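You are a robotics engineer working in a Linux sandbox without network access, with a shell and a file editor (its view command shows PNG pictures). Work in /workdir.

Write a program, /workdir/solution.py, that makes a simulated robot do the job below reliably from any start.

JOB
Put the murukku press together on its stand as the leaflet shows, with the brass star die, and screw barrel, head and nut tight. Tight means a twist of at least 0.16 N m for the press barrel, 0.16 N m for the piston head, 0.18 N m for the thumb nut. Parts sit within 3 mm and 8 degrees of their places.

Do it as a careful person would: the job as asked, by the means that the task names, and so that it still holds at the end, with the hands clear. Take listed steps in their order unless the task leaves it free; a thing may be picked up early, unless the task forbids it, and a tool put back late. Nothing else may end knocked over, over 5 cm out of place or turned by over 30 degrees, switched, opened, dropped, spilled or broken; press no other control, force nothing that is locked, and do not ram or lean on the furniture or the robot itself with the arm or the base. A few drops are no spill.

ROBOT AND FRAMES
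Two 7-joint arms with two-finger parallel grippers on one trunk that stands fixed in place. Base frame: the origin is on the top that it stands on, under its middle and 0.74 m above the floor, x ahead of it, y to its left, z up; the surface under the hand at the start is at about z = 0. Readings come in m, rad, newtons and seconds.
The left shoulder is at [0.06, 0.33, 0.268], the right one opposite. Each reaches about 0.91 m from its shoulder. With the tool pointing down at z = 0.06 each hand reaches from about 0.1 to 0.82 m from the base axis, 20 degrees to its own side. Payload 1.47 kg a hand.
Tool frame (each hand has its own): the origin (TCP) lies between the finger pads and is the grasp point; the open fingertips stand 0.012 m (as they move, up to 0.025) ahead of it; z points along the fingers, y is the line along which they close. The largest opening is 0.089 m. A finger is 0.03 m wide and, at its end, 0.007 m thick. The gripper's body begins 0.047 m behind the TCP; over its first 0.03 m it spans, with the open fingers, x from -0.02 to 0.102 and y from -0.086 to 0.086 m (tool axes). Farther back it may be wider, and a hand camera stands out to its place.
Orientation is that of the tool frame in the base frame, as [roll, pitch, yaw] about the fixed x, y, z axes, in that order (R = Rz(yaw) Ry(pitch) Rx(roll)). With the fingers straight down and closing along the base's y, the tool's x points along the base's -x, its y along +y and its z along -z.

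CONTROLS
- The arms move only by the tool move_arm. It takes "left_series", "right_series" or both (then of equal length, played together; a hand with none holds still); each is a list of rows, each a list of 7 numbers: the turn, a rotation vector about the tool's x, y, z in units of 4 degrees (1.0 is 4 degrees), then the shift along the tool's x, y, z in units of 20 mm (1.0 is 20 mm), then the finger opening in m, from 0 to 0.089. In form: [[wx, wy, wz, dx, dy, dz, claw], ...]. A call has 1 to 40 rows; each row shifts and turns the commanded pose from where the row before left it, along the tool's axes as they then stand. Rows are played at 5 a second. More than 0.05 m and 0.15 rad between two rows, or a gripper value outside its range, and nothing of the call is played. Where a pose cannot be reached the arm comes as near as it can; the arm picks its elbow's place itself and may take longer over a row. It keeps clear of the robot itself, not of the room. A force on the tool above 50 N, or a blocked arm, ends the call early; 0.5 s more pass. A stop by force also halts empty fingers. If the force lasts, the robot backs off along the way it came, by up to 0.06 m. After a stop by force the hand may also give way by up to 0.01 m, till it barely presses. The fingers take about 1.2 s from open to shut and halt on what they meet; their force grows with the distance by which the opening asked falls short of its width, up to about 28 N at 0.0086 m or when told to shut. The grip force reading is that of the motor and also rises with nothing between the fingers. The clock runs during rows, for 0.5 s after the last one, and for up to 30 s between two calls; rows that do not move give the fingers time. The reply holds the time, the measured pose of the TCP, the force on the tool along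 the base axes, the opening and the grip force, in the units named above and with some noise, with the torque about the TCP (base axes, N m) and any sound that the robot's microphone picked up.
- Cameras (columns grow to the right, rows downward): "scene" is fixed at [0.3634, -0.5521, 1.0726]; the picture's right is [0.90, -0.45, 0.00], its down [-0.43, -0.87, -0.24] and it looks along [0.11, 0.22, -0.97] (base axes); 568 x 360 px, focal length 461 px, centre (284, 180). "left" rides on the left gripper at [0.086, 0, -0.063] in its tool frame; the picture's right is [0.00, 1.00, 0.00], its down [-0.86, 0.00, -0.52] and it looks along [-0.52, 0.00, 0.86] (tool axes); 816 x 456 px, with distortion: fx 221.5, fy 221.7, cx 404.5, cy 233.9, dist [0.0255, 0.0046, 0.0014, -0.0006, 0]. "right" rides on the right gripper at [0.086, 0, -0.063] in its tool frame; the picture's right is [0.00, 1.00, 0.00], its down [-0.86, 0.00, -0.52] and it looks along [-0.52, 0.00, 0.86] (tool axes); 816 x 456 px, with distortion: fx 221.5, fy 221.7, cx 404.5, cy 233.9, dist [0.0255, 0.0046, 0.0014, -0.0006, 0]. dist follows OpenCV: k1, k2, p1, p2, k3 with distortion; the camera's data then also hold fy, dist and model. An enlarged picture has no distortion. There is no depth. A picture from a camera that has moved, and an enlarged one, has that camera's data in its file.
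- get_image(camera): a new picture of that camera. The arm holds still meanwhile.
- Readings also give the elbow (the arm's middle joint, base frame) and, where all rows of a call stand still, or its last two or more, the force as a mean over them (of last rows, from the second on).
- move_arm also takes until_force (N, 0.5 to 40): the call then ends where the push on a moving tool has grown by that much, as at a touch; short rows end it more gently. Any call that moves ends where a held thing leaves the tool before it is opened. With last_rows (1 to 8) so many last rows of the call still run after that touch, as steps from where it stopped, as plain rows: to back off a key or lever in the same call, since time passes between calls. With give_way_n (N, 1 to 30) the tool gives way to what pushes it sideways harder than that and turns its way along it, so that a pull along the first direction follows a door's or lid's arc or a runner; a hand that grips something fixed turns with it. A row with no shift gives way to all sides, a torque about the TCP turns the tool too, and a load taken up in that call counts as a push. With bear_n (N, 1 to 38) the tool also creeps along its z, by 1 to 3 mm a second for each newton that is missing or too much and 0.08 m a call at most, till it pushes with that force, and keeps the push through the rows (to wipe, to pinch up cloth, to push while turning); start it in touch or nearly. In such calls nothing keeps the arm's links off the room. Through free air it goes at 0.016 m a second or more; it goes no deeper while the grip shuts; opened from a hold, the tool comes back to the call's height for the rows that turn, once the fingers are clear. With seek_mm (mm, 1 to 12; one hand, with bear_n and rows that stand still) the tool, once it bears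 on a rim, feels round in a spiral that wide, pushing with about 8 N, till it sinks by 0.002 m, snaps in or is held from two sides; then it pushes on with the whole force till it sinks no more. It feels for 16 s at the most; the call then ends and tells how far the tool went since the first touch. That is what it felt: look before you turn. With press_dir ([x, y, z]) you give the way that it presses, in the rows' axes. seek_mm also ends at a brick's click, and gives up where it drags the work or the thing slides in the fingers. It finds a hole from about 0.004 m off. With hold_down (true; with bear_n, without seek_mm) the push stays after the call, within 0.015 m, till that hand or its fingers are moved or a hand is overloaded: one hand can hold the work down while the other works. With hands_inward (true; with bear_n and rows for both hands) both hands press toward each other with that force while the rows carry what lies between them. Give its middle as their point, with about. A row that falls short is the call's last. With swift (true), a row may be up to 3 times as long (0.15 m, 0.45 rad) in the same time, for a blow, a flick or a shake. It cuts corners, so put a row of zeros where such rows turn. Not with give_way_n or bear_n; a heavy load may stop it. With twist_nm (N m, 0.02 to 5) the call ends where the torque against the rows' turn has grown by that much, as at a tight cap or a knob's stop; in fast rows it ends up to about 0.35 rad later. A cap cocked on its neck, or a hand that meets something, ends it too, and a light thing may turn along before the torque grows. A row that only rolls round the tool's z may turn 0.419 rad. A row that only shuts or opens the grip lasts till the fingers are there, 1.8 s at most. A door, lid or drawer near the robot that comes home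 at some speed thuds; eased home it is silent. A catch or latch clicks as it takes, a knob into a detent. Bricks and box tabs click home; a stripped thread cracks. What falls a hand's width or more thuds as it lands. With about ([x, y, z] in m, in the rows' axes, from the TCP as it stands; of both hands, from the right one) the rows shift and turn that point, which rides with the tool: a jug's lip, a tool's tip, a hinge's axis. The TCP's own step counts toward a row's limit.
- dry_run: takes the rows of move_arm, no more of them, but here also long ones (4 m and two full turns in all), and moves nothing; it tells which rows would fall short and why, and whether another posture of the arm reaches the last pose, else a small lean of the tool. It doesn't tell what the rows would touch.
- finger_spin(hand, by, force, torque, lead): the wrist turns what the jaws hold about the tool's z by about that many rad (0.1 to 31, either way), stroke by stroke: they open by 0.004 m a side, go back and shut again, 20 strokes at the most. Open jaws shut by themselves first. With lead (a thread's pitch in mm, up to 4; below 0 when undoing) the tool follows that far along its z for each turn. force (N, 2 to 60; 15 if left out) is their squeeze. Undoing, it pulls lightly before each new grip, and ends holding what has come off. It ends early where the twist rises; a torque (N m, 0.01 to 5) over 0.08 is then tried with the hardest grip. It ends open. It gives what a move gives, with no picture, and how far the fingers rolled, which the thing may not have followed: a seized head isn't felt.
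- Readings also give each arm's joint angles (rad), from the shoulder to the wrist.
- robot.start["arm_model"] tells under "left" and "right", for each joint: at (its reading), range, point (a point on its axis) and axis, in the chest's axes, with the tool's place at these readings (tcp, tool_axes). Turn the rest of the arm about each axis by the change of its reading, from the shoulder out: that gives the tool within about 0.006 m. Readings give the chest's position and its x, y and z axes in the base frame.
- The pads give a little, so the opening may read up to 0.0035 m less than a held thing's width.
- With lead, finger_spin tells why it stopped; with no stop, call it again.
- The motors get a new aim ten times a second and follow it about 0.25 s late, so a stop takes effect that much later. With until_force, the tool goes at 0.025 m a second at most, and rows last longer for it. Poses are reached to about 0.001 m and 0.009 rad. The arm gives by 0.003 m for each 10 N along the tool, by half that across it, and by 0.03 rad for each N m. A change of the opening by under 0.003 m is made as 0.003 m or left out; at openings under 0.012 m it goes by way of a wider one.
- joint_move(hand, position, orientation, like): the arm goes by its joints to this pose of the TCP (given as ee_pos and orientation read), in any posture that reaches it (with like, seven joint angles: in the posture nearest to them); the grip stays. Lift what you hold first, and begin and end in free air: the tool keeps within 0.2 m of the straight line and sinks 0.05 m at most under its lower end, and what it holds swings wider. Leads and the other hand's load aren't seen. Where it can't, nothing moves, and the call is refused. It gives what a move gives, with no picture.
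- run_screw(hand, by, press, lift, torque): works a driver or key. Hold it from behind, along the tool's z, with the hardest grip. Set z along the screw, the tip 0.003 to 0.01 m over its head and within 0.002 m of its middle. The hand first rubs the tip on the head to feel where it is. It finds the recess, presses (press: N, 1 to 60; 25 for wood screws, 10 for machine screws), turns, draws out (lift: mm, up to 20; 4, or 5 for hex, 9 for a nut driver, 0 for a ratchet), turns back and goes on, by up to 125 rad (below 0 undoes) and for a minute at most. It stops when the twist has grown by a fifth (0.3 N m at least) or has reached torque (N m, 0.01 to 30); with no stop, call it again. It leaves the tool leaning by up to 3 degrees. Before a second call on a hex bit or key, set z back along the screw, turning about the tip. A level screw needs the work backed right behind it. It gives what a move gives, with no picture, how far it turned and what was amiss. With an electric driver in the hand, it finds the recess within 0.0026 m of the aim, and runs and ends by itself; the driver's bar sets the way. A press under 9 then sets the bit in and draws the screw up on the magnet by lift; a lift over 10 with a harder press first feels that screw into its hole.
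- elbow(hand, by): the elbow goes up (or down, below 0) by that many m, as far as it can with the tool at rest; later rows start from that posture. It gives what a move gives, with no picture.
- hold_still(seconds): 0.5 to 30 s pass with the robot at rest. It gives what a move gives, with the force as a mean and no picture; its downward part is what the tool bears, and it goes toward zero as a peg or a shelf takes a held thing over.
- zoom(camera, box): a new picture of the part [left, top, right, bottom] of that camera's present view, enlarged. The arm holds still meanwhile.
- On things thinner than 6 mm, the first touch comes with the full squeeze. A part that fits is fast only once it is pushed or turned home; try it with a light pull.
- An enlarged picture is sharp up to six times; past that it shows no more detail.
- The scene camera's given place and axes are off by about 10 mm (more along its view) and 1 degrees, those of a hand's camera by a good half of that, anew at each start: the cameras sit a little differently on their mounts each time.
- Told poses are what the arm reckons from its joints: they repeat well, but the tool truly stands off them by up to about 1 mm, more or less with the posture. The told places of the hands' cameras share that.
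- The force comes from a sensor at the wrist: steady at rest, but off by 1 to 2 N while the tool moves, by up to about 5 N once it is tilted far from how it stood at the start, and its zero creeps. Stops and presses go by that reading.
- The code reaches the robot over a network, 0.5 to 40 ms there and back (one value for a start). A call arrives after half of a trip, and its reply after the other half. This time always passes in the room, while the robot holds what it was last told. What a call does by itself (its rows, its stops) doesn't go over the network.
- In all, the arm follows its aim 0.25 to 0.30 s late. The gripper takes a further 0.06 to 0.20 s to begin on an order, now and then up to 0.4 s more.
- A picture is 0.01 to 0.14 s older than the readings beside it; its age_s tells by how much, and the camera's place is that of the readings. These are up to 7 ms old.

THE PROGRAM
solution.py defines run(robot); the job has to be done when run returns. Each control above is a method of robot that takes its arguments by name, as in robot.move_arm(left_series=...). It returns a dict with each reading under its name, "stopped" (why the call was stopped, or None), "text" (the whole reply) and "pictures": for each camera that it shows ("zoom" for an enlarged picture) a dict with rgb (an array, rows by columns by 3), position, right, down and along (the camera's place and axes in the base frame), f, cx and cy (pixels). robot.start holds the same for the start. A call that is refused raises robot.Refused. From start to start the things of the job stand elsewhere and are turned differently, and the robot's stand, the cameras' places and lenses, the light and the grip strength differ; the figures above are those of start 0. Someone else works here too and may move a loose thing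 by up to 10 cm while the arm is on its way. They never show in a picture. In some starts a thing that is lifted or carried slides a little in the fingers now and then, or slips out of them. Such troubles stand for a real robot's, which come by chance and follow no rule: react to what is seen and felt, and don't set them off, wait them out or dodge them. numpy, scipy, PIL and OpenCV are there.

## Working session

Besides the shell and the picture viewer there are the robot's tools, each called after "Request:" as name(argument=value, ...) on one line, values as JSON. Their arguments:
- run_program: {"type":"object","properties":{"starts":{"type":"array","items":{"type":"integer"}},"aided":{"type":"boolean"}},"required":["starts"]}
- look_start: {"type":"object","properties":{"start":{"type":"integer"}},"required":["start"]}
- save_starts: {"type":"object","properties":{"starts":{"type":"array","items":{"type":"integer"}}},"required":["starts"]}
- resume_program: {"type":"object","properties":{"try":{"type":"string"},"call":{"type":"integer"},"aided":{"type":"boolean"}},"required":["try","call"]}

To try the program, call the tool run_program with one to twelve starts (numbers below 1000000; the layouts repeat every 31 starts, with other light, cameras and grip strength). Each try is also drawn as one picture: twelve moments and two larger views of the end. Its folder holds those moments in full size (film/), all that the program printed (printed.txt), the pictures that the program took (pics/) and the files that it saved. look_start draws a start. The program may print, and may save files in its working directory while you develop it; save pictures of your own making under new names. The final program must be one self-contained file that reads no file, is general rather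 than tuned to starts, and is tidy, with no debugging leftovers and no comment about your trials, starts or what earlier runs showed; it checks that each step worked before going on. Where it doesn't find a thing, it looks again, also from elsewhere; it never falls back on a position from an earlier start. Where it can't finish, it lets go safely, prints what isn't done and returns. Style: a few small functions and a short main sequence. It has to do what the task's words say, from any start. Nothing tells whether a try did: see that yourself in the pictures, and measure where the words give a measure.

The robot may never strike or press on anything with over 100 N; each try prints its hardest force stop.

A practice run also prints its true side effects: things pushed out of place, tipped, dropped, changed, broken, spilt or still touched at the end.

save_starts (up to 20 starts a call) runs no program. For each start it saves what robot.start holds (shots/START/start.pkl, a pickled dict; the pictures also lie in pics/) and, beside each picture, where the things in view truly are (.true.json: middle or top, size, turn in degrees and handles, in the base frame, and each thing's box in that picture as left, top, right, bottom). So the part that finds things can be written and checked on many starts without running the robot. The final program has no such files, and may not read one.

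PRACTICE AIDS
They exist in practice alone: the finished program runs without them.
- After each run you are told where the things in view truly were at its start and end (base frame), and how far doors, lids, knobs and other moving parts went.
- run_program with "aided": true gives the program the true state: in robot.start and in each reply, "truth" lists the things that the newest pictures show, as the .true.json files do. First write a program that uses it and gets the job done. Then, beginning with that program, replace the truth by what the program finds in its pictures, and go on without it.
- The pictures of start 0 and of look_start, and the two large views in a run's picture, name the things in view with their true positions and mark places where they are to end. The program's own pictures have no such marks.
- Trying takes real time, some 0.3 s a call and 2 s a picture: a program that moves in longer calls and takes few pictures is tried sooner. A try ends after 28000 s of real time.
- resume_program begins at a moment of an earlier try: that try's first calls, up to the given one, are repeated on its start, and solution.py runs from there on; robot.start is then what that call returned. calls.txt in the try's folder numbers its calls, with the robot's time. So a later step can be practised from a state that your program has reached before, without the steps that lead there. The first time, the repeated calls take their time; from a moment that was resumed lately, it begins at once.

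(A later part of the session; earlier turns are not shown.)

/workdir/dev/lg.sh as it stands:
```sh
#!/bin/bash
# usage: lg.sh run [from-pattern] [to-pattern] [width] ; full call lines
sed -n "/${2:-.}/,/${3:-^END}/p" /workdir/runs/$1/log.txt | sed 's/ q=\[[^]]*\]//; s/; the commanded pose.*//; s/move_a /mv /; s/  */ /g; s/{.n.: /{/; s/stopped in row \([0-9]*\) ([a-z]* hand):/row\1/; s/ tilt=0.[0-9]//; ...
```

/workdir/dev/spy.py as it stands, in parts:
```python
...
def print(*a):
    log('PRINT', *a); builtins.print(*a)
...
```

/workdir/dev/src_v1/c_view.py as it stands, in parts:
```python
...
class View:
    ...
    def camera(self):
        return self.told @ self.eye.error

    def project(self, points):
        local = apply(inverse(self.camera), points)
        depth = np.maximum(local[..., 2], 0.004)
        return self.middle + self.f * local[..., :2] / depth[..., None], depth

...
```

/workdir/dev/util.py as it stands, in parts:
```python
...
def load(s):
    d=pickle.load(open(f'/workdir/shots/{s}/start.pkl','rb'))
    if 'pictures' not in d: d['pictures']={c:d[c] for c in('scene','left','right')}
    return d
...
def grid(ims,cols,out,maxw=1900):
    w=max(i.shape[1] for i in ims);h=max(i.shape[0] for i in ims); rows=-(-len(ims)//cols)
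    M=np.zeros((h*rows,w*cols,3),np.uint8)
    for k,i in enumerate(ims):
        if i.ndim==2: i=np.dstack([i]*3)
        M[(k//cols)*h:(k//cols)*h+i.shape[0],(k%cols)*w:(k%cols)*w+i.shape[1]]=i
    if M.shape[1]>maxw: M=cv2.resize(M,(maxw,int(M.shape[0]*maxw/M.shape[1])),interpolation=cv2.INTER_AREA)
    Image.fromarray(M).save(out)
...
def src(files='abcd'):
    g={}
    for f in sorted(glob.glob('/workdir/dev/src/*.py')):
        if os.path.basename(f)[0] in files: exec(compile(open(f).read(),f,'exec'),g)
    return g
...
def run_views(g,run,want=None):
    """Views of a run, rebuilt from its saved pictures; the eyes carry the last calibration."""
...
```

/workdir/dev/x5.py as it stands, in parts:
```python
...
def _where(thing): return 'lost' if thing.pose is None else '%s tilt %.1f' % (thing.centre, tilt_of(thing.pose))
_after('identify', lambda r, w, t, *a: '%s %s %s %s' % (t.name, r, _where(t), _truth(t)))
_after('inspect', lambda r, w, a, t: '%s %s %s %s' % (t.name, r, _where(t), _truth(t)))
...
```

```bash
cd /workdir; dev/lg.sh 031_start0 'STEP 3' 'PRINT' 200 | tail -75
```

```text
 #236 mv r {23} t=468 p=[0.6174 -0.2767 0.1397] yaw=-165 f=[0.1 0.7 -0.7] tq=[-0.11 0.02 -0.01] w=0.0889 g=0 
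 = inspect head True [0.6177 -0.2786 0.0297] tilt 93.4 true [0.618, -0.278, 0.03] tilt 93 yaw 85.0
 = choose_plan head right False
> pick head right
 #239 mv r {10} t=476 p=[0.5572 -0.2822 0.0978] tilt=34.4 yaw=175 f=[0.1 0.7 -0.9] tq=[-0.07 -0.05 -0.07] w=0.0720 g=0 
> last_look head right
 fit last_look head 0.85 [-0.0018 0.0018 -0. -0. -0. -0.0011]
 #241 mv r {1} t=477 p=[0.5745 -0.2801 0.0724] tilt=34.4 yaw=176 f=[0.3 0.8 -0.6] tq=[-0.07 -0.03 -0.06] w=0.0720 g=0 
 #242 mv r {14, until_force: 6} t=481 p=[0.5969 -0.2779 0.0396] tilt=34.3 yaw=176 f=[0.2 0.5 -0.8] tq=[-0.06 -0.04 -0.05] w=0.0720 g=0 
 #243 mv r {1} t=483 p=[0.5968 -0.2775 0.0398] tilt=34.4 yaw=176 f=[0. 0.6 -0.5] tq=[-0.04 -0.04 -0.05] w=0.0580 g=27 
 #244 mv r {5} t=484 p=[0.5964 -0.2775 0.0794] tilt=34.2 yaw=176 f=[0.2 0.3 -3.7] tq=[-0.02 0. -0.04] w=0.0580 g=28 
> put_down right
 #246 mv r {19} t=492 p=[0.4371 -0.3719 0.1259] tilt=59.8 yaw=165 f=[0.2 0.7 -3.6] tq=[-0.03 0.1 0.1 ] w=0.0580 g=28 
> look_in_hand right
 fit look_in_hand head 0.72 [-0.003 0.0012 0.0021 0.0207 0.0819 0.0001]
 = look_in_hand head None slid [0. 0. 0. 0. 0. 0.] [0.426 -0.3689 0.1051] true [0.425, -0.369, 0.107] tilt 1 yaw 73.0
 #248 mv r {1} t=493 p=[0.437 -0.3718 0.1209] tilt=59.8 yaw=165 f=[0.2 0.5 -3.3] tq=[-0.02 0.06 0.06] w=0.0580 g=27 
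 #249 mv r {32, until_force: 3} t=498 p=[0.4384 -0.3726 0.0851] tilt=59.7 yaw=165 f=[0.1 0.4 -3.3] tq=[-0.01 0.06 0.04] w=0.0580 g=28 row27 FORCE
 #250 mv r {1} t=500 p=[0.4384 -0.3726 0.0851] tilt=59.7 yaw=165 f=[0. 0.6 -0.6] tq=[-0.01 0.09 0.07] w=0.0715 g=0 
 #251 mv r {5} t=501 p=[0.497 -0.3882 0.1193] tilt=59.7 yaw=165 f=[-0.1 0.6 -0.7] tq=[-0.01 0.08 0.06] w=0.0715 g=0 
 = choose_plan head right True
> inspect head right
> calibrate right
 #253 mv r {14} t=506 p=[0.4274 -0.3694 0.1995] yaw=165 f=[0.1 0.6 -0.7] tq=[-0.09 0.02 -0.01] w=0.0884 g=0 
 #256 mv r {29} t=513 p=[0.4283 -0.3696 0.1998] yaw=-30 f=[-0.1 0.7 -0.7] tq=[-0.11 -0.01 0. ] w=0.0884 g=0 
 = inspect head True [0.4258 -0.3696 0.0655] tilt 0.0 true [0.427, -0.37, 0.065] tilt 0 yaw 73.0
 = choose_plan head right True
> pick head right
 #259 mv r {26} t=521 p=[0.4262 -0.3695 0.1634] yaw=167 f=[0.1 0.6 -0.7] tq=[-0.08 0.01 0. ] w=0.0715 g=0 
> last_look head right
 fit last_look head 0.90 [-0.0009 0.0009 -0. 0. 0. -0.0189]
 #261 mv r {1} t=522 p=[0.426 -0.3693 0.1335] yaw=167 f=[0.1 0.7 -1. ] tq=[-0.09 0.02 -0.01] w=0.0715 g=0 
 #262 mv r {14, until_force: 6} t=525 p=[0.4259 -0.3692 0.0931] yaw=167 f=[0. 0.3 -0.6] tq=[-0.05 0. -0.01] w=0.0715 g=0 
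 #263 mv r {1} t=527 p=[0.4258 -0.3696 0.0934] yaw=167 f=[-0.2 0.2 -0.4] tq=[-0.06 0. -0.01] w=0.0580 g=28 
 #264 mv r {4} t=528 p=[0.426 -0.3692 0.1334] yaw=167 f=[0.2 0.5 -3.4] tq=[-0.07 0.03 -0.02] w=0.0580 g=27 
 #266 mv r {13} t=532 p=[0.4719 -0.2073 0.2304] yaw=-165 f=[0. 0.2 -3.1] tq=[-0.02 -0.01 -0.01] w=0.0580 g=27 
 #267 mv r {1} t=533 p=[0.4705 -0.2093 0.2307] yaw=-165 f=[-0.1 0.4 -3.3] tq=[-0.05 -0.02 -0.02] w=0.0580 g=28 
> check_press right
 fit check_press stand 0.96 [0.0015 0.001 -0. -0. 0. -0.0011]
> look_in_hand right
 fit look_in_hand head 0.80 [-0.0002 0.0007 -0.0013 0.0066 -0.0301 0.0001]
 = look_in_hand head None slid [0. 0. 0. 0. 0. 0.] [0.4704 -0.2094 0.2033] true [0.471, -0.209, 0.203] tilt 0 yaw 101.0
 #270 mv r {1} t=534 p=[0.4705 -0.2092 0.2307] yaw=-165 f=[0.1 0.5 -3.6] tq=[-0.07 0.01 -0.02] w=0.0580 g=27 
> seat right
 #271 mv r {1} t=535 p=[0.472 -0.2134 0.2304] yaw=-165 f=[-0.2 0.5 -3.7] tq=[-0.07 -0.03 -0.02] w=0.0580 g=28 
 #272 mv r {28, until_force: 3} t=540 p=[0.4721 -0.214 0.2106] yaw=-165 f=[0.2 0.3 -2.8] tq=[-0.02 -0.04 -0.02] w=0.0580 g=28 row23 FORCE
 = foot_height 0.1177
 #273 mv r {2} t=541 p=[0.4707 -0.2085 0.2143] yaw=-165 f=[-0.1 0.4 -3.5] tq=[-0.06 -0.01 -0.01] w=0.0580 g=27 
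 #274 mv r {40, until_force: 3} t=549 p=[0.471 -0.2082 0.1734] yaw=-165 f=[0.1 0.6 -3.3] tq=[-0.07 -0.03 -0.01] w=0.0580 g=28 
 #275 mv r {40, until_force: 3} t=558 p=[0.4715 -0.2079 0.1361] yaw=-165 f=[0.8 0.6 -3.1] tq=[-0.08 -0.02 -0.01] w=0.0580 g=28 row40 FORCE
 = foot_height 0.0431
 #276 mv r {1} t=559 p=[0.4715 -0.2079 0.1362] yaw=-165 f=[-0.1 0.4 -0.9] tq=[-0.06 -0.01 -0.02] w=0.0715 g=0 
 #277 mv r {5} t=561 p=[0.47 -0.2083 0.2067] yaw=-165 f=[-0.1 0.5 -1. ] tq=[-0.06 0. -0.03] w=0.0715 g=0 
> run_down head
 #279 mv r {3} t=562 p=[0.4704 -0.2088 0.1751] yaw=-165 f=[0. 0.6 -1. ] tq=[-0.08 0. -0.02] w=0.0715 g=0 
 #282 mv r {8} t=564 p=[0.4708 -0.209 0.1749] yaw=-15 f=[0.1 0.5 -0.9] tq=[-0.07 0.03 -0.02] w=0.0715 g=0 
 #283 mv r {14, until_force: 6} t=568 p=[0.47 -0.2088 0.1343] yaw=-15 f=[0.1 0.6 -0.5] tq=[-0.08 0.02 -0.01] w=0.0715 g=0 
 #284 mv r {1} t=570 p=[0.47 -0.2089 0.1348] yaw=-15 f=[1.1 2. -0.4] tq=[-0.01 0. -0.01] w=0.0577 g=28 
 #285 mv r {36, bear_n: 4, twist_nm: 0.08} t=572 p=[0.4719 -0.208 0.126 ] yaw=-76 f=[0. 1.7 -0.7] tq=[-0.07 0.03 -0.05] w=0.0577 g=27 row12 the torque grew by the amount asked
 #286 mv r {1} t=573 p=[0.4719 -0.2081 0.126 ] yaw=-76 f=[0.1 0.6 -0.7] tq=[-0.09 0.01 -0.02] w=0.0705 g=0 
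 #287 mv r {1} t=574 p=[0.4713 -0.2081 0.1345] yaw=-76 f=[-0.1 0.6 -1. ] tq=[-0.09 0. -0.03] w=0.0705 g=0 
 #288 mv r {4} t=576 p=[0.4713 -0.2083 0.1341] yaw=-15 f=[0.2 0.6 -0.8] tq=[-0.09 0.03 -0.02] w=0.0705 g=0 
 #289 mv r {1} t=578 p=[0.4705 -0.2087 0.1343] yaw=-15 f=[0.1 0.7 -0.9] tq=[-0.09 0.03 -0.02] w=0.0577 g=28 
 #290 mv r {36, bear_n: 4, twist_nm: 0.08} t=580 p=[0.4723 -0.208 0.1339] yaw=-22 f=[-0.6 -0.1 -0.5] tq=[-0.06 -0.02 -0.03] w=0.0577 g=27 row6 the torque grew by the amount asked
 #291 mv r {1} t=582 p=[0.4722 -0.2083 0.1328] yaw=-22 f=[0.1 0.6 -0.7] tq=[-0.08 0.02 -0.02] w=0.0699 g=0 
 #292 mv r {1} t=582 p=[0.4707 -0.2086 0.1337] yaw=-22 f=[-0.1 0.5 -0.7] tq=[-0.08 -0.01 -0.02] w=0.0699 g=0 
 #293 mv r {2} t=584 p=[0.4707 -0.2086 0.1335] yaw=-15 f=[0. 0.6 -0.6] tq=[-0.09 0. -0.03] w=0.0699 g=0 
 #294 mv r {3} t=585 p=[0.4707 -0.2084 0.1737] yaw=-15 f=[-0.1 0.5 -1.2] tq=[-0.07 -0.01 -0.02] w=0.0699 g=0 
> tighten_under_palm head
 #296 mv r {26} t=591 p=[0.4713 -0.2085 0.2001] yaw=-165 f=[0.1 0.4 -0.9] tq=[-0.06 0.02 -0.02] w=0.0660 g=0 
 #299 mv r {8} t=593 p=[0.471 -0.2082 0.1998] yaw=-15 f=[0.1 0.5 -0.9] tq=[-0.07 0.01 -0.02] w=0.0660 g=0 
 #300 mv r {23, until_force: 6} t=598 p=[0.4705 -0.2086 0.1305] yaw=-15 f=[0.2 0.6 -0.5] tq=[-0.08 0.04 -0.01] w=0.0660 g=0 
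 #301 mv r {18, until_force: 3} t=603 p=[0.4713 -0.208 0.1172] yaw=-15 f=[0.3 0.4 -0.3] tq=[-0.07 0.04 -0.01] w=0.0660 g=0 row18 FORCE
 #302 mv r {4} t=604 p=[0.4707 -0.2082 0.1975] yaw=-15 f=[0.5 0.2 -0.8] tq=[-0.01 0.07 -0.02] w=0.0660 g=0 
PRINT Setback: the head does not come tight.
```

```bash
cd /workdir; for s in 0 3 18 2 13; do echo == $s; dev/lg.sh 031_start$s 'STEP 2' 'STEP 4' 200 | grep -e 'bear_n' -e '^> run' -e '^> tight' -e 'until_force: 3' -e PRINT -e gauge_st | grep -v '{10, bear' | sed 's/ f=.* g=[0-9]*//; s/the torque grew by the amount asked/TQ/; s/ mv . / /; s/bear_n/b/; s/twist_nm/tw/; s/until_force/uf/' | head -42; done 2>&1 | cut -c1-150 | head -150
```

```text
== 0
 #190 {28, uf: 3} t=381 p=[0.4724 -0.2131 0.1246] yaw=-165 row23 FORCE
 #192 {18, uf: 3} t=386 p=[0.471 -0.2089 0.114 ] yaw=-165 row17 FORCE
> run_down barrel
 #202 {36, b: 4, tw: 0.08} t=399 p=[0.4715 -0.2083 0.1196] yaw=-33 row6 TQ
 #207 {36, b: 4, tw: 0.08} t=405 p=[0.4716 -0.2077 0.1204] yaw=-17 row5 TQ
> tighten_under_palm barrel
 #218 {17, uf: 3} t=427 p=[0.4714 -0.2079 0.0701] yaw=-15 row17 FORCE
 #221 {40, tw: 0.24, b: 14} t=435 p=[0.4728 -0.2088 0.0703] yaw=-41 row15 TQ
 #227 {40, tw: 0.24, b: 14} t=447 p=[0.473 -0.2075 0.0707] yaw=-35 row12 TQ
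 #249 {32, uf: 3} t=498 p=[0.4384 -0.3726 0.0851] tilt=59.7 yaw=165 row27 FORCE
 #272 {28, uf: 3} t=540 p=[0.4721 -0.214 0.2106] yaw=-165 row23 FORCE
 #274 {40, uf: 3} t=549 p=[0.471 -0.2082 0.1734] yaw=-165 
 #275 {40, uf: 3} t=558 p=[0.4715 -0.2079 0.1361] yaw=-165 row40 FORCE
> run_down head
 #285 {36, b: 4, tw: 0.08} t=572 p=[0.4719 -0.208 0.126 ] yaw=-76 row12 TQ
 #290 {36, b: 4, tw: 0.08} t=580 p=[0.4723 -0.208 0.1339] yaw=-22 row6 TQ
> tighten_under_palm head
 #301 {18, uf: 3} t=603 p=[0.4713 -0.208 0.1172] yaw=-15 row18 FORCE
PRINT Setback: the head does not come tight.
> run_down head
 #312 {36, b: 4, tw: 0.08} t=621 p=[0.4712 -0.208 0.1345] yaw=-20 row6 TQ
 #317 {36, b: 4, tw: 0.08} t=627 p=[0.4717 -0.2081 0.1342] yaw=-20 row5 TQ
> tighten_under_palm head
 #328 {18, uf: 3} t=649 p=[0.4716 -0.208 0.1174] yaw=-15 
PRINT Setback: the head does not come tight.
> run_down head
 #339 {36, b: 4, tw: 0.08} t=668 p=[0.4711 -0.2075 0.1331] yaw=-18 row5 TQ
 #344 {36, b: 4, tw: 0.08} t=674 p=[0.4715 -0.2085 0.1348] yaw=-18 row5 TQ
> tighten_under_palm head
 #355 {18, uf: 3} t=695 p=[0.4713 -0.2078 0.1175] yaw=-15 
PRINT Setback: the head does not come tight.
> run_down head
 #367 {36, b: 4, tw: 0.08} t=715 p=[0.4704 -0.2078 0.1338] yaw=-30 row6 TQ
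 #372 {36, b: 4, tw: 0.08} t=723 p=[0.4716 -0.2078 0.1343] yaw=-51 row8 TQ
> tighten_under_palm head
 #383 {18, uf: 3} t=744 p=[0.4718 -0.2087 0.1175] yaw=-15 row18 FORCE
PRINT Setback: the head does not come tight.
> run_down head
 #395 {36, b: 4, tw: 0.08} t=765 p=[0.4707 -0.2081 0.1337] yaw=-28 row6 TQ
 #400 {36, b: 4, tw: 0.08} t=771 p=[0.472 -0.2084 0.1342] yaw=-38 row7 TQ
> tighten_under_palm head
 #411 {18, uf: 3} t=794 p=[0.4716 -0.2084 0.1176] yaw=-15 row18 FORCE
== 3
> gauge_stack right
 = gauge_stack [0.3315 0.2206 0. ] stand [0.3292 0.2214] true [0.329, 0.222, 0.011] tilt 0 yaw -137.0 | true [0.331, 0.221, 0.021] tilt 0 yaw -129.0
 #235 {28, uf: 3} t=405 p=[0.3358 0.219 0.1235] yaw=-120 row24 FORCE
 #237 {18, uf: 3} t=408 p=[0.3311 0.2206 0.1194] yaw=-120 row9 FORCE
> run_down barrel
 #247 {36, b: 4, tw: 0.08} t=428 p=[0.3312 0.2222 0.1182] yaw=90 
 #253 {36, b: 4, tw: 0.08} t=447 p=[0.3317 0.2216 0.1169] yaw=90 
 #259 {36, b: 4, tw: 0.08} t=466 p=[0.3319 0.2201 0.1162] yaw=90 
 #264 {36, b: 4, tw: 0.08} t=480 p=[0.332 0.2213 0.1135] yaw=-133 row22 TQ
 #269 {36, b: 4, tw: 0.08} t=487 p=[0.3316 0.2213 0.1149] yaw=29 row5 TQ
> tighten_under_palm barrel
 #280 {17, uf: 3} t=508 p=[0.3311 0.2211 0.0705] yaw=30 row17 FORCE
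 #283 {40, tw: 0.24, b: 14} t=516 p=[0.3313 0.2226 0.0706] yaw=20 row8 TQ
 #289 {40, tw: 0.24, b: 14} t=525 p=[0.3318 0.2212 0.0719] yaw=29 row5 TQ
 #312 {32, uf: 3} t=572 p=[0.1759 0.1424 0.0895] tilt=39.6 yaw=-90 row27 FORCE
 #338 {28, uf: 3} t=612 p=[0.3361 0.2193 0.2099] yaw=-120 row24 FORCE
 #340 {40, uf: 3} t=616 p=[0.3315 0.2202 0.2077] yaw=-120 row8 FORCE
 #342 {40, uf: 3} t=625 p=[0.3327 0.2206 0.1702] yaw=-120 
 #343 {40, uf: 3} t=634 p=[0.3325 0.2211 0.133 ] yaw=-120 row40 FORCE
> run_down head
 #353 {36, b: 4, tw: 0.08} t=658 p=[0.3326 0.2193 0.1324] yaw=90 
 #359 {36, b: 4, tw: 0.08} t=676 p=[0.3325 0.22 0.1313] yaw=90 
 #365 {36, b: 4, tw: 0.08} t=696 p=[0.3324 0.2204 0.1293] yaw=90 
 #371 {36, b: 4, tw: 0.08} t=709 p=[0.3326 0.2216 0.1293] yaw=-132 row23 TQ
 #376 {36, b: 4, tw: 0.08} t=717 p=[0.3313 0.2207 0.129 ] yaw=29 row5 TQ
> tighten_under_palm head
 #387 {18, uf: 3} t=738 p=[0.3325 0.2211 0.1184] yaw=30 row18 FORCE
PRINT Setback: the head does not come tight.
> run_down head
 #398 {36, b: 4, tw: 0.08} t=756 p=[0.3319 0.2206 0.1342] yaw=29 row5 TQ
 #403 {36, b: 4, tw: 0.08} t=763 p=[0.3306 0.2226 0.1351] yaw=26 row5 TQ
> tighten_under_palm head
 #414 {18, uf: 3} t=784 p=[0.332 0.2197 0.1184] yaw=30 row18 FORCE
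PRINT Setback: the head does not come tight.
> run_down head
 #425 {36, b: 4, tw: 0.08} t=802 p=[0.3322 0.2212 0.1339] yaw=23 row6 TQ
 #430 {36, b: 4, tw: 0.08} t=809 p=[0.3304 0.2221 0.1346] yaw=26 row5 TQ
> tighten_under_palm head
 #441 {18, uf: 3} t=830 p=[0.3323 0.2211 0.1185] yaw=30 
 #444 {40, tw: 0.24, b: 14} t=836 p=[0.3312 0.2225 0.1184] yaw=29 row5 TQ
 #450 {40, tw: 0.24, b: 14} t=844 p=[0.3316 0.2225 0.1184] yaw=27 row5 TQ
== 18
 #145 {32, uf: 3} t=311 p=[0.5762 0.4749 0.0907] tilt=9.9 yaw=45 row28 FORCE
 #169 {28, uf: 3} t=353 p=[0.2965 0.2076 0.1288] yaw=150 row22 FORCE
 #171 {18, uf: 3} t=358 p=[0.2987 0.2117 0.1185] yaw=150 row16 FORCE
> run_down barrel
 #181 {36, b: 4, tw: 0.08} t=372 p=[0.2963 0.2128 0.1194] yaw=-80 row6 TQ
 #186 {36, b: 4, tw: 0.08} t=380 p=[0.2953 0.2134 0.1203] yaw=-97 row8 TQ
> tighten_under_palm barrel
 #198 {17, uf: 3} t=401 p=[0.2955 0.2134 0.0707] yaw=-60 row16 FORCE
 #201 {40, tw: 0.24, b: 14} t=407 p=[0.2971 0.2127 0.071 ] yaw=-65 row5 TQ
 #207 {40, tw: 0.24, b: 14} t=416 p=[0.2966 0.2128 0.0717] yaw=-63 row5 TQ
 #248 {32, uf: 3} t=494 p=[0.3864 0.0855 0.0902] tilt=40.1 yaw=105 row27 FORCE
 #270 {28, uf: 3} t=533 p=[0.2964 0.2066 0.2168] tilt=1.0 yaw=150 row24 FORCE
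 #272 {40, uf: 3} t=543 p=[0.2988 0.212 0.1798] yaw=150 
 #273 {40, uf: 3} t=551 p=[0.2977 0.2121 0.1393] yaw=150 
 #274 {10, uf: 3} t=554 p=[0.2976 0.2122 0.1337] yaw=150 row9 FORCE
> run_down head
 #284 {36, b: 4, tw: 0.08} t=567 p=[0.2957 0.2132 0.1339] yaw=-86 row8 TQ
 #289 {36, b: 4, tw: 0.08} t=574 p=[0.2957 0.213 0.134 ] yaw=-86 row8 TQ
> tighten_under_palm head
 #300 {18, uf: 3} t=596 p=[0.2958 0.213 0.1187] yaw=-60 row18 FORCE
 #303 {40, tw: 0.24, b: 14} t=615 p=[0.2976 0.2122 0.1185] yaw=-146 
 #309 {40, tw: 0.24, b: 14} t=637 p=[0.297 0.212 0.1187] yaw=-146 
 #316 {40, tw: 0.24, b: 14} t=658 p=[0.2971 0.214 0.1185] yaw=-146 
 #323 {40, tw: 0.24, b: 14} t=680 p=[0.2961 0.2131 0.1187] yaw=-146 
 #330 {40, tw: 0.24, b: 22} t=690 p=[0.2949 0.2142 0.1187] yaw=-62 row5 TQ
 #336 {40, tw: 0.24, b: 22} t=700 p=[0.2973 0.2122 0.1186] yaw=-65 row5 TQ
== 2
> gauge_stack right
 = gauge_stack [0.1736 -0.0464 0. ] stand [0.1729 -0.0461] true [0.173, -0.045, 0.011] tilt 0 yaw 48.0 | true [0.173, -0.045, 0.021] tilt 0 yaw -133.0
 #203 {28, uf: 3} t=407 p=[0.1795 -0.0475 0.1238] yaw=-105 row23 FORCE
 #205 {18, uf: 3} t=410 p=[0.1733 -0.0464 0.1218] yaw=-105 row7 FORCE
 #207 {16, uf: 3} t=413 p=[0.1742 -0.0467 0.1212] yaw=-105 row6 FORCE
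> run_down barrel
 #217 {36, b: 4, tw: 0.08} t=435 p=[0.1746 -0.0456 0.119 ] yaw=105 
 #223 {36, b: 4, tw: 0.08} t=452 p=[0.173 -0.0456 0.1173] yaw=105 
 #229 {36, b: 4, tw: 0.08} t=472 p=[0.1727 -0.0465 0.1161] yaw=105 
 #234 {36, b: 4, tw: 0.08} t=487 p=[0.1728 -0.0471 0.1144] yaw=-144 row26 TQ
 #240 {36, b: 4, tw: 0.08} t=496 p=[0.1737 -0.0457 0.1142] yaw=41 row5 TQ
> tighten_under_palm barrel
 #251 {17, uf: 3} t=518 p=[0.1736 -0.0459 0.0706] yaw=-60 row15 FORCE
 #254 {40, tw: 0.24, b: 14} t=523 p=[0.1737 -0.0456 0.0706] yaw=-64 row5 TQ
 #260 {40, tw: 0.24, b: 14} t=532 p=[0.1744 -0.0453 0.0715] yaw=-61 row5 TQ
 #282 {32, uf: 3} t=576 p=[0.3361 -0.0715 0.0872] tilt=39.7 yaw=-90 row29 FORCE
> gauge_stack left
 = gauge_stack [0.1759 -0.0452 0. ] stand [0.1745 -0.0441] true [0.174, -0.044, 0.011] tilt 0 yaw 48.0 | true [0.174, -0.044, 0.07] tilt 0 yaw 162.0
 #313 {28, uf: 3} t=628 p=[0.1712 -0.0463 0.2107] yaw=105 row22 FORCE
 #315 {40, uf: 3} t=638 p=[0.1751 -0.0453 0.1736] yaw=105 
 #316 {40, uf: 3} t=646 p=[0.1753 -0.0452 0.1355] yaw=105 row40 FORCE
> run_down head
 #326 {36, b: 4, tw: 0.08} t=666 p=[0.1759 -0.045 0.1327] yaw=-45 
 #332 {36, b: 4, tw: 0.08} t=684 p=[0.1759 -0.0458 0.1315] yaw=-45 
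 #337 {36, b: 4, tw: 0.08} t=699 p=[0.1755 -0.0447 0.129 ] yaw=-45 
 #342 {36, b: 4, tw: 0.08} t=712 p=[0.1762 -0.045 0.1286] yaw=91 row23 TQ
 #347 {36, b: 4, tw: 0.08} t=719 p=[0.1754 -0.0454 0.1292] yaw=-105 row5 TQ
> tighten_under_palm head
 #358 {17, uf: 3} t=739 p=[0.1766 -0.0457 0.1193] yaw=-105 row14 FORCE
 #361 {40, tw: 0.24, b: 14} t=746 p=[0.1766 -0.046 0.1191] yaw=-109 row5 TQ
 #367 {40, tw: 0.24, b: 14} t=754 p=[0.1767 -0.0461 0.1191] yaw=-110 row6 TQ
== 13
 #242 {28, uf: 3} t=357 p=[0.2049 -0.0469 0.1246] yaw=-120 row22 FORCE
 #244 {18, uf: 3} t=360 p=[0.2006 -0.045 0.1223] yaw=-120 row8 FORCE
> run_down barrel
 #254 {36, b: 4, tw: 0.08} t=374 p=[0.2003 -0.0443 0.1196] yaw=10 row6 TQ
 #259 {36, b: 4, tw: 0.08} t=380 p=[0.201 -0.0437 0.1201] yaw=22 row6 TQ
```

```bash
cd /workdir; for s in 0 3 18 2 13 1; do echo == $s; grep -e 'inspect barrel' -e 'look_in_hand barrel N' -e 'STEP' runs/031_start$s/log.txt | grep -v '^>' | sed 's/slid \[[^]]*\]//' | cut -c1-140 | sed '/STEP 3/q'; python - <<E
import pickle
S=pickle.load(open('/workdir/runs/031_start$s/shots.pkl','rb'))
print({k:v for k,v in S[-1]['truth']['press barrel'].items() if k!='box'})
E
done
```

```text
== 0
==== STEP -1 call 38
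  = inspect barrel True [0.2203 0.0605 0.0377] tilt 90.1 true [0.219, 0.06, 0.037] tilt 90 yaw 29.0
  = inspect barrel True [0.2403 0.0261 0.0379] tilt 90.5 true [0.239, 0.026, 0.037] tilt 90 yaw 169.0
  = inspect barrel True [0.2383 0.0253 0.0391] tilt 89.3 true [0.239, 0.026, 0.037] tilt 90 yaw 169.0
  = inspect barrel True [0.2381 0.0254 0.0398] tilt 89.0 true [0.239, 0.026, 0.037] tilt 90 yaw 169.0
  = look_in_hand barrel None  [ 0.3647 -0.3399  0.0868] true [0.365, -0.343, 0.087] tilt 179 yaw 99.0
==== STEP 0 ring in the stand call 112 real 293 cpu 71
==== STEP 1 star die in the ring call 142 real 345 cpu 77
==== STEP 2 barrel screwed in call 169 real 402 cpu 90
  = inspect barrel True [ 0.3644 -0.3436  0.0475] tilt 0.0 true [0.365, -0.344, 0.048] tilt 180 yaw 99.0
  = look_in_hand barrel None  [ 0.4709 -0.2078  0.0998] true [0.471, -0.208, 0.1] tilt 180 yaw 112.0
==== STEP 3 head screwed on call 231 real 538 cpu 95
{'name': 'press barrel', 'centre': [0.474, -0.207, 0.07], 'size': [0.05, 0.05, 0.095], 'yaw': 47.0, 'tilt': 180, 'foot_top_z': [0.023, 0.118]}
== 3
==== STEP -1 call 42
  = inspect barrel True [0.39   0.4837 0.0392] tilt 89.8 true [0.39, 0.484, 0.037] tilt 90 yaw 56.0
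  = look_in_hand barrel None  [0.1649 0.1802 0.0874] true [0.163, 0.181, 0.083] tilt 1 yaw -32.0
==== STEP 0 ring in the stand call 64 real 196 cpu 46
==== STEP 1 star die in the ring call 119 real 303 cpu 62
==== STEP 2 barrel screwed in call 146 real 365 cpu 77
  = inspect barrel True [0.1617 0.1806 0.0475] tilt 0.0 true [0.162, 0.181, 0.048] tilt 0 yaw -32.0
  = look_in_hand barrel None  [0.3316 0.2212 0.1002] true [0.331, 0.221, 0.101] tilt 0 yaw -15.0
==== STEP 3 head screwed on call 293 real 618 cpu 91
{'name': 'press barrel', 'centre': [0.333, 0.223, 0.07], 'size': [0.05, 0.05, 0.095], 'yaw': -22.0, 'tilt': 0, 'foot_top_z': [0.023, 0.118]}
== 18
==== STEP -1 call 41
  = inspect barrel True [0.4342 0.5662 0.0383] tilt 90.4 true [0.435, 0.567, 0.037] tilt 90 yaw -159.0
  = look_in_hand barrel None  [0.6039 0.4742 0.089 ] true [0.603, 0.475, 0.089] tilt 169 yaw 132.0
==== STEP 0 ring in the stand call 63 real 201 cpu 49
==== STEP 1 star die in the ring call 97 real 251 cpu 55
==== STEP 2 barrel screwed in call 125 real 315 cpu 69
  = inspect barrel True [0.5983 0.4794 0.0475] tilt 0.0 true [0.598, 0.478, 0.048] tilt 180 yaw 131.0
  = look_in_hand barrel None  [0.5791 0.4774 0.087 ] true [0.579, 0.477, 0.088] tilt 179 yaw 138.0
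  = inspect barrel True [0.5792 0.4769 0.0475] tilt 0.0 true [0.578, 0.476, 0.048] tilt 180 yaw 138.0
  = look_in_hand barrel None  [0.2933 0.2154 0.0977] true [0.294, 0.215, 0.098] tilt 180 yaw 29.0
==== STEP 3 head screwed on call 211 real 500 cpu 89
{'name': 'press barrel', 'centre': [0.296, 0.213, 0.07], 'size': [0.05, 0.05, 0.095], 'yaw': -67.0, 'tilt': 180, 'foot_top_z': [0.023, 0.118]}
== 2
==== STEP -1 call 66
  = inspect barrel True [0.3494 0.4297 0.0381] tilt 89.8 true [0.349, 0.43, 0.037] tilt 90 yaw -86.0
  = look_in_hand barrel None  [0.2458 0.1066 0.0873] true [0.247, 0.107, 0.087] tilt 0 yaw 178.0
==== STEP 0 ring in the stand call 88 real 226 cpu 51
==== STEP 1 star die in the ring call 145 real 341 cpu 74
==== STEP 2 barrel screwed in call 171 real 400 cpu 90
  = inspect barrel True [0.2462 0.105  0.0475] tilt 0.0 true [0.246, 0.106, 0.048] tilt 0 yaw 178.0
  = look_in_hand barrel None  [ 0.1746 -0.0465  0.1011] true [0.175, -0.044, 0.102] tilt 0 yaw -178.0
==== STEP 3 head screwed on call 264 real 592 cpu 97
{'name': 'press barrel', 'centre': [0.177, -0.046, 0.07], 'size': [0.05, 0.05, 0.095], 'yaw': 155.0, 'tilt': 0, 'foot_top_z': [0.023, 0.118]}
== 13
==== STEP -1 call 62
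  = inspect barrel True [0.3885 0.2112 0.0342] tilt 100.4 true [0.39, 0.211, 0.033] tilt 100 yaw -77.0
  = look_in_hand barrel None  [0.0524 0.15   0.0883] true [0.054, 0.149, 0.087] tilt 173 yaw -114.0
==== STEP 0 ring in the stand call 82 real 223 cpu 48
==== STEP 1 star die in the ring call 117 real 285 cpu 57
==== STEP 2 barrel screwed in call 152 real 365 cpu 77
  = inspect barrel True [0.0586 0.1476 0.0475] tilt 0.0 true [0.061, 0.148, 0.049] tilt 178 yaw -114.0
  = look_in_hand barrel None  [ 0.2006 -0.0453  0.0997] true [0.201, -0.045, 0.1] tilt 180 yaw -112.0
==== STEP 3 head screwed on call 284 real 584 cpu 94
{'name': 'press barrel', 'centre': [0.203, -0.044, 0.07], 'size': [0.05, 0.05, 0.095], 'yaw': 128.0, 'tilt': 180, 'foot_top_z': [0.023, 0.118]}
== 1
==== STEP -1 call 52
  = inspect barrel True [0.7211 0.2566 0.0355] tilt 102.1 true [0.721, 0.255, 0.034] tilt 78 yaw -73.0
  = look_in_hand barrel None  [0.4691 0.1414 0.0869] true [0.469, 0.143, 0.085] tilt 2 yaw -92.0
==== STEP 0 ring in the stand call 74 real 206 cpu 46
==== STEP 1 star die in the ring call 129 real 301 cpu 60
==== STEP 2 barrel screwed in call 156 real 360 cpu 74
  = inspect barrel True [0.4698 0.1464 0.0475] tilt 0.0 true [0.469, 0.145, 0.048] tilt 0 yaw -91.0
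  = look_in_hand barrel None  [0.3432 0.2363 0.1008] true [0.343, 0.236, 0.101] tilt 0 yaw -79.0
==== STEP 3 head screwed on call 234 real 521 cpu 80
{'name': 'press barrel', 'centre': [0.344, 0.236, 0.07], 'size': [0.05, 0.05, 0.095], 'yaw': -106.0, 'tilt': 0, 'foot_top_z': [0.023, 0.118]}
```

```bash
cd /workdir/dev; cat > t25.py <<'E'
from util import *
g=src('abcde'); ims=[]
for run in sys.argv[1:]:
    S,_=run_views(g,run,lambda sh:sh['tag'] in('inspect barrel',))
    k=0
    for sh in S:
        if 'view' in sh and k<2:
            k+=1; t=sh['truth']['press barrel']; v=sh['view']; u,d=v.project(np.array(t['centre'])); r=int(0.065*v.f/d)
            im=cv2.copyMakeBorder(v.rgb,300,300,300,300,0)[int(u[1])+300-r:int(u[1])+300+r,int(u[0])+300-r:int(u[0])+300+r]
            im=cv2.resize(im,(460,460),interpolation=cv2.INTER_CUBIC); cv2.putText(im,'%s %s %s'%(run,t['tilt'],t['yaw']),(5,20),0,.6,(255,0,0),2); ims.append(im)
grid(ims,4,'/workdir/dev/o.png')
E
python t25.py 031_start0 031_start3 031_start18 031_start2
```

```text
(no output)
```

View /workdir/dev/o.png

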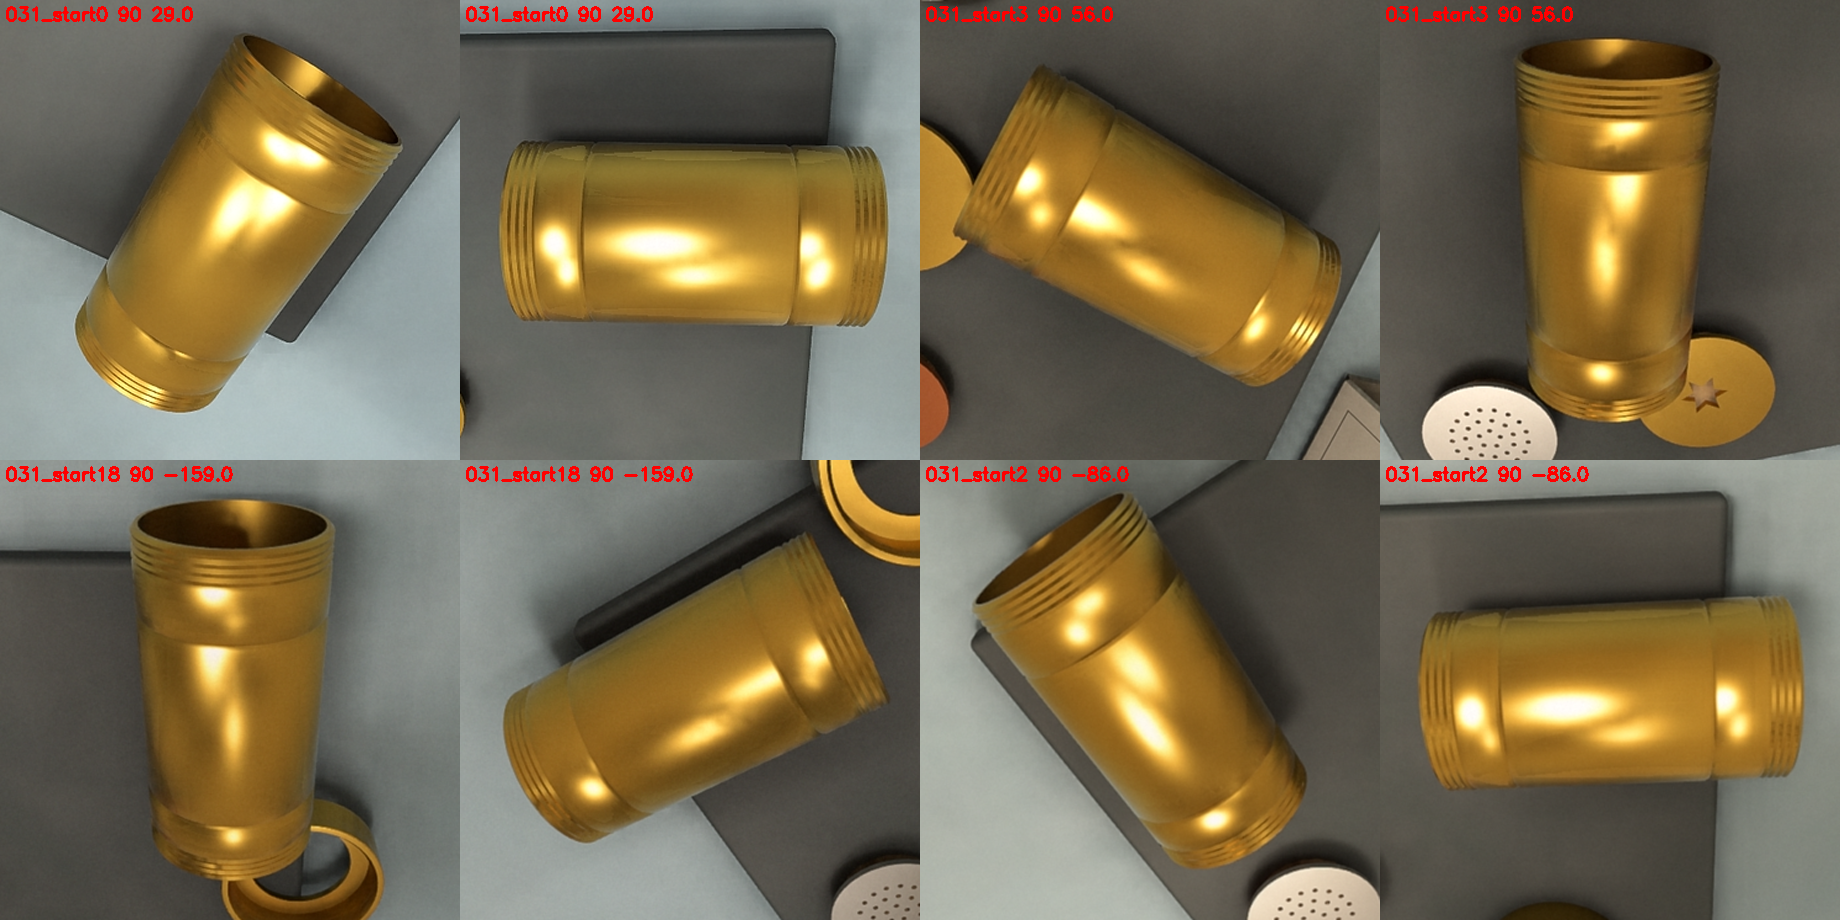

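```bash
cd /workdir/dev; cat > t25.py <<'E'
from util import *
g=src('abcde'); ims=[]
for run in sys.argv[1:]:
    S,_=run_views(g,run,lambda sh:sh['tag'] in('inspect barrel',))
    k=0
    for sh in S[::-1]:
        if 'view' in sh and k<2:
            k+=1; t=sh['truth']['press barrel']; v=sh['view']; u,d=v.project(np.array(t['centre'])+[0,0,.01]); r=int(0.06*v.f/d)
            im=cv2.copyMakeBorder(v.rgb,300,300,300,300,0)[int(u[1])+300-r:int(u[1])+300+r,int(u[0])+300-r:int(u[0])+300+r]
            im=cv2.resize(im,(460,460),interpolation=cv2.INTER_CUBIC); cv2.putText(im,'%s %s %s'%(run,t['tilt'],t['yaw']),(5,20),0,.6,(255,0,0),2); ims.append(im)
grid(ims,4,'/workdir/dev/o.png')
E
python t25.py 031_start3 031_start2 031_start0 031_start18
```

```text
(no output)
```

View /workdir/dev/o.png

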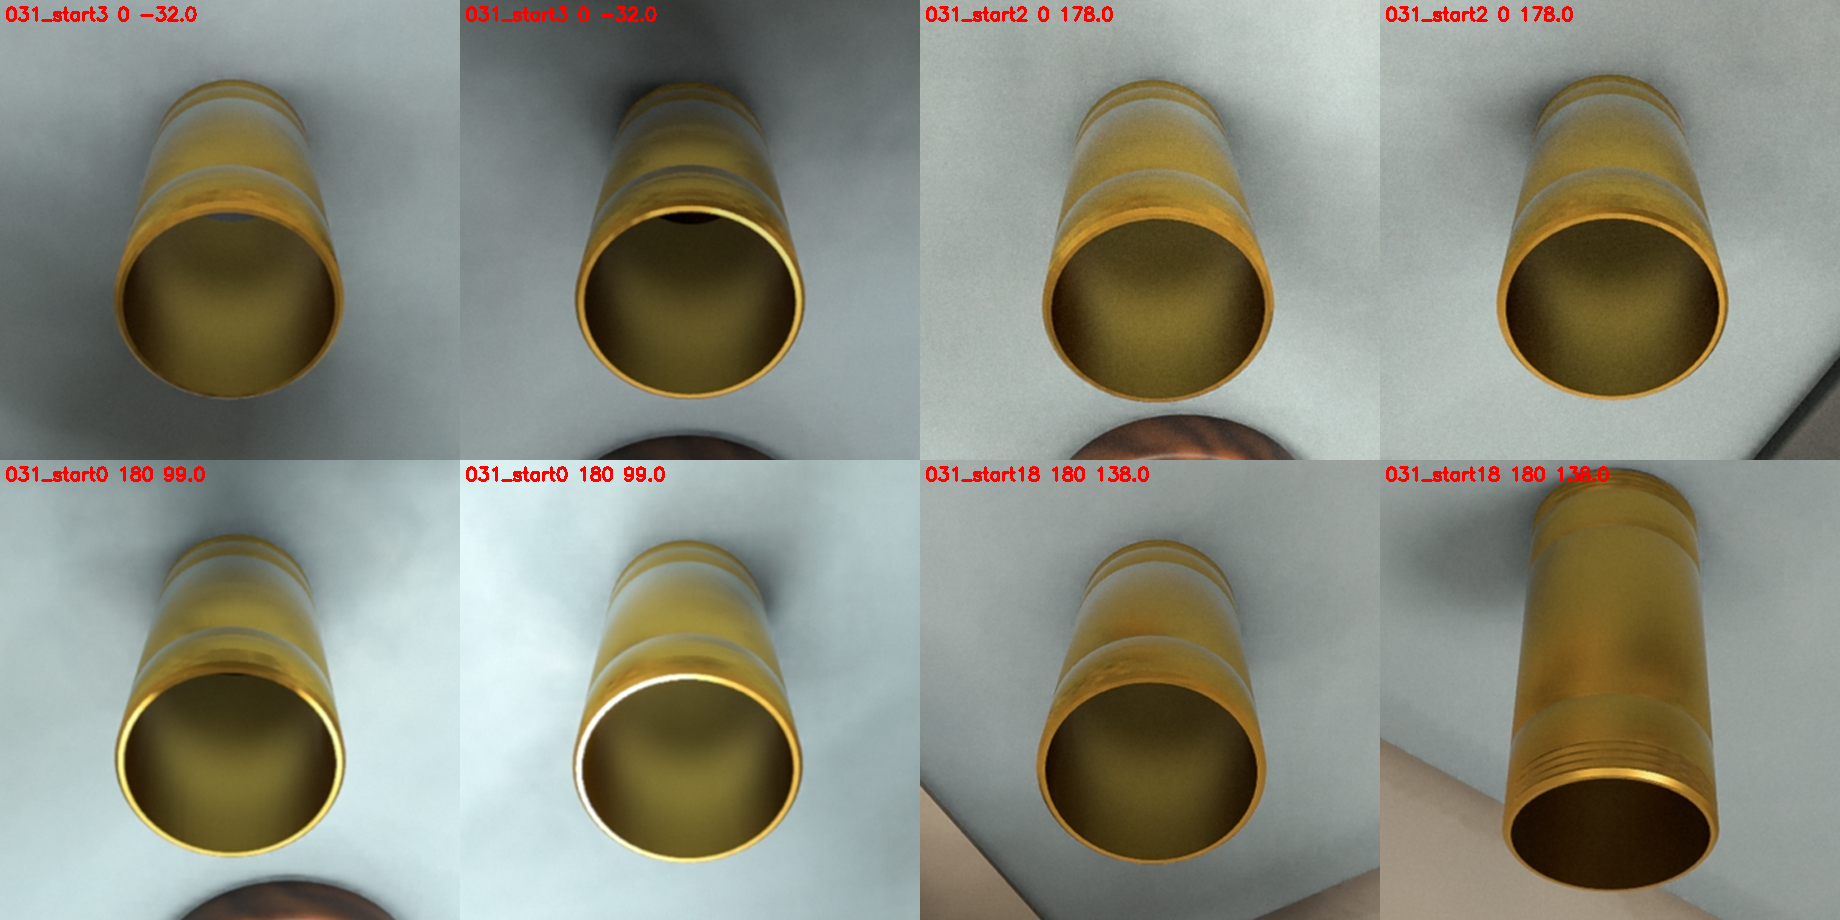

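```bash
cd /workdir/dev; cat > t26.py <<'E'
from util import *
g=src('abcdefg'); ims=[]; B=g['make_things']()['barrel']
from scipy import ndimage
for run in sys.argv[1:]:
    S,_=run_views(g,run,lambda sh:sh['tag'] in('inspect barrel',))
    V=[sh for sh in S if 'view' in sh][:2]; t=V[0]['truth']['press barrel']
    best=None
    for a in range(0,180,15):
        f=g['pose'](t['centre'],g['turn'](np.radians(a)*g['Z'])@g['turn'](np.pi/2*g['X']))@g['pose'](-B.middle)
        r=g['fit'](B,f,[sh['view'] for sh in V])
        if best is None or r[1]>best[1]: best=r
    f=best[0]
    if f[:3,2]@g['level'](np.radians(t['yaw']))<0: f=f@g['pose'](.095*g['Z'],g['turn'](np.pi*g['X']))
    print(run,t['yaw'],t['tilt'],np.degrees(g['bearing'](f[:3,2])),best[1])
    for sh in V:
        v=sh['view']; c=g['apply'](g['inverse'](f),v.camera[:3,3]); a0=np.arctan2(c[1],c[0])
        z,a=np.meshgrid(np.linspace(-.005,.1,1680),a0+np.linspace(-.9,.9,100))
        u,_=v.project(g['apply'](f,np.dstack([.025*np.cos(a),.025*np.sin(a),z])))
        im=cv2.remap(v.rgb,u[...,0].astype('f4'),u[...,1].astype('f4'),cv2.INTER_CUBIC)
        for k in range(0,100,5): cv2.line(im,(80+16*k,0),(80+16*k,8),(255,0,0),1)
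        ims.append(im)
grid(ims,1,'/workdir/dev/o.png')
E
python t26.py 031_start3 031_start2 031_start0 031_start18
```

```text
031_start3 56.0 90 -16.50605436447526 0.8833333333333333
031_start2 -86.0 90 3.0168735329177943 0.9833333333333333
031_start0 29.0 90 59.31266076567041 0.9766666666666667
031_start18 -159.0 90 -90.90361363037826 0.9266666666666666
```

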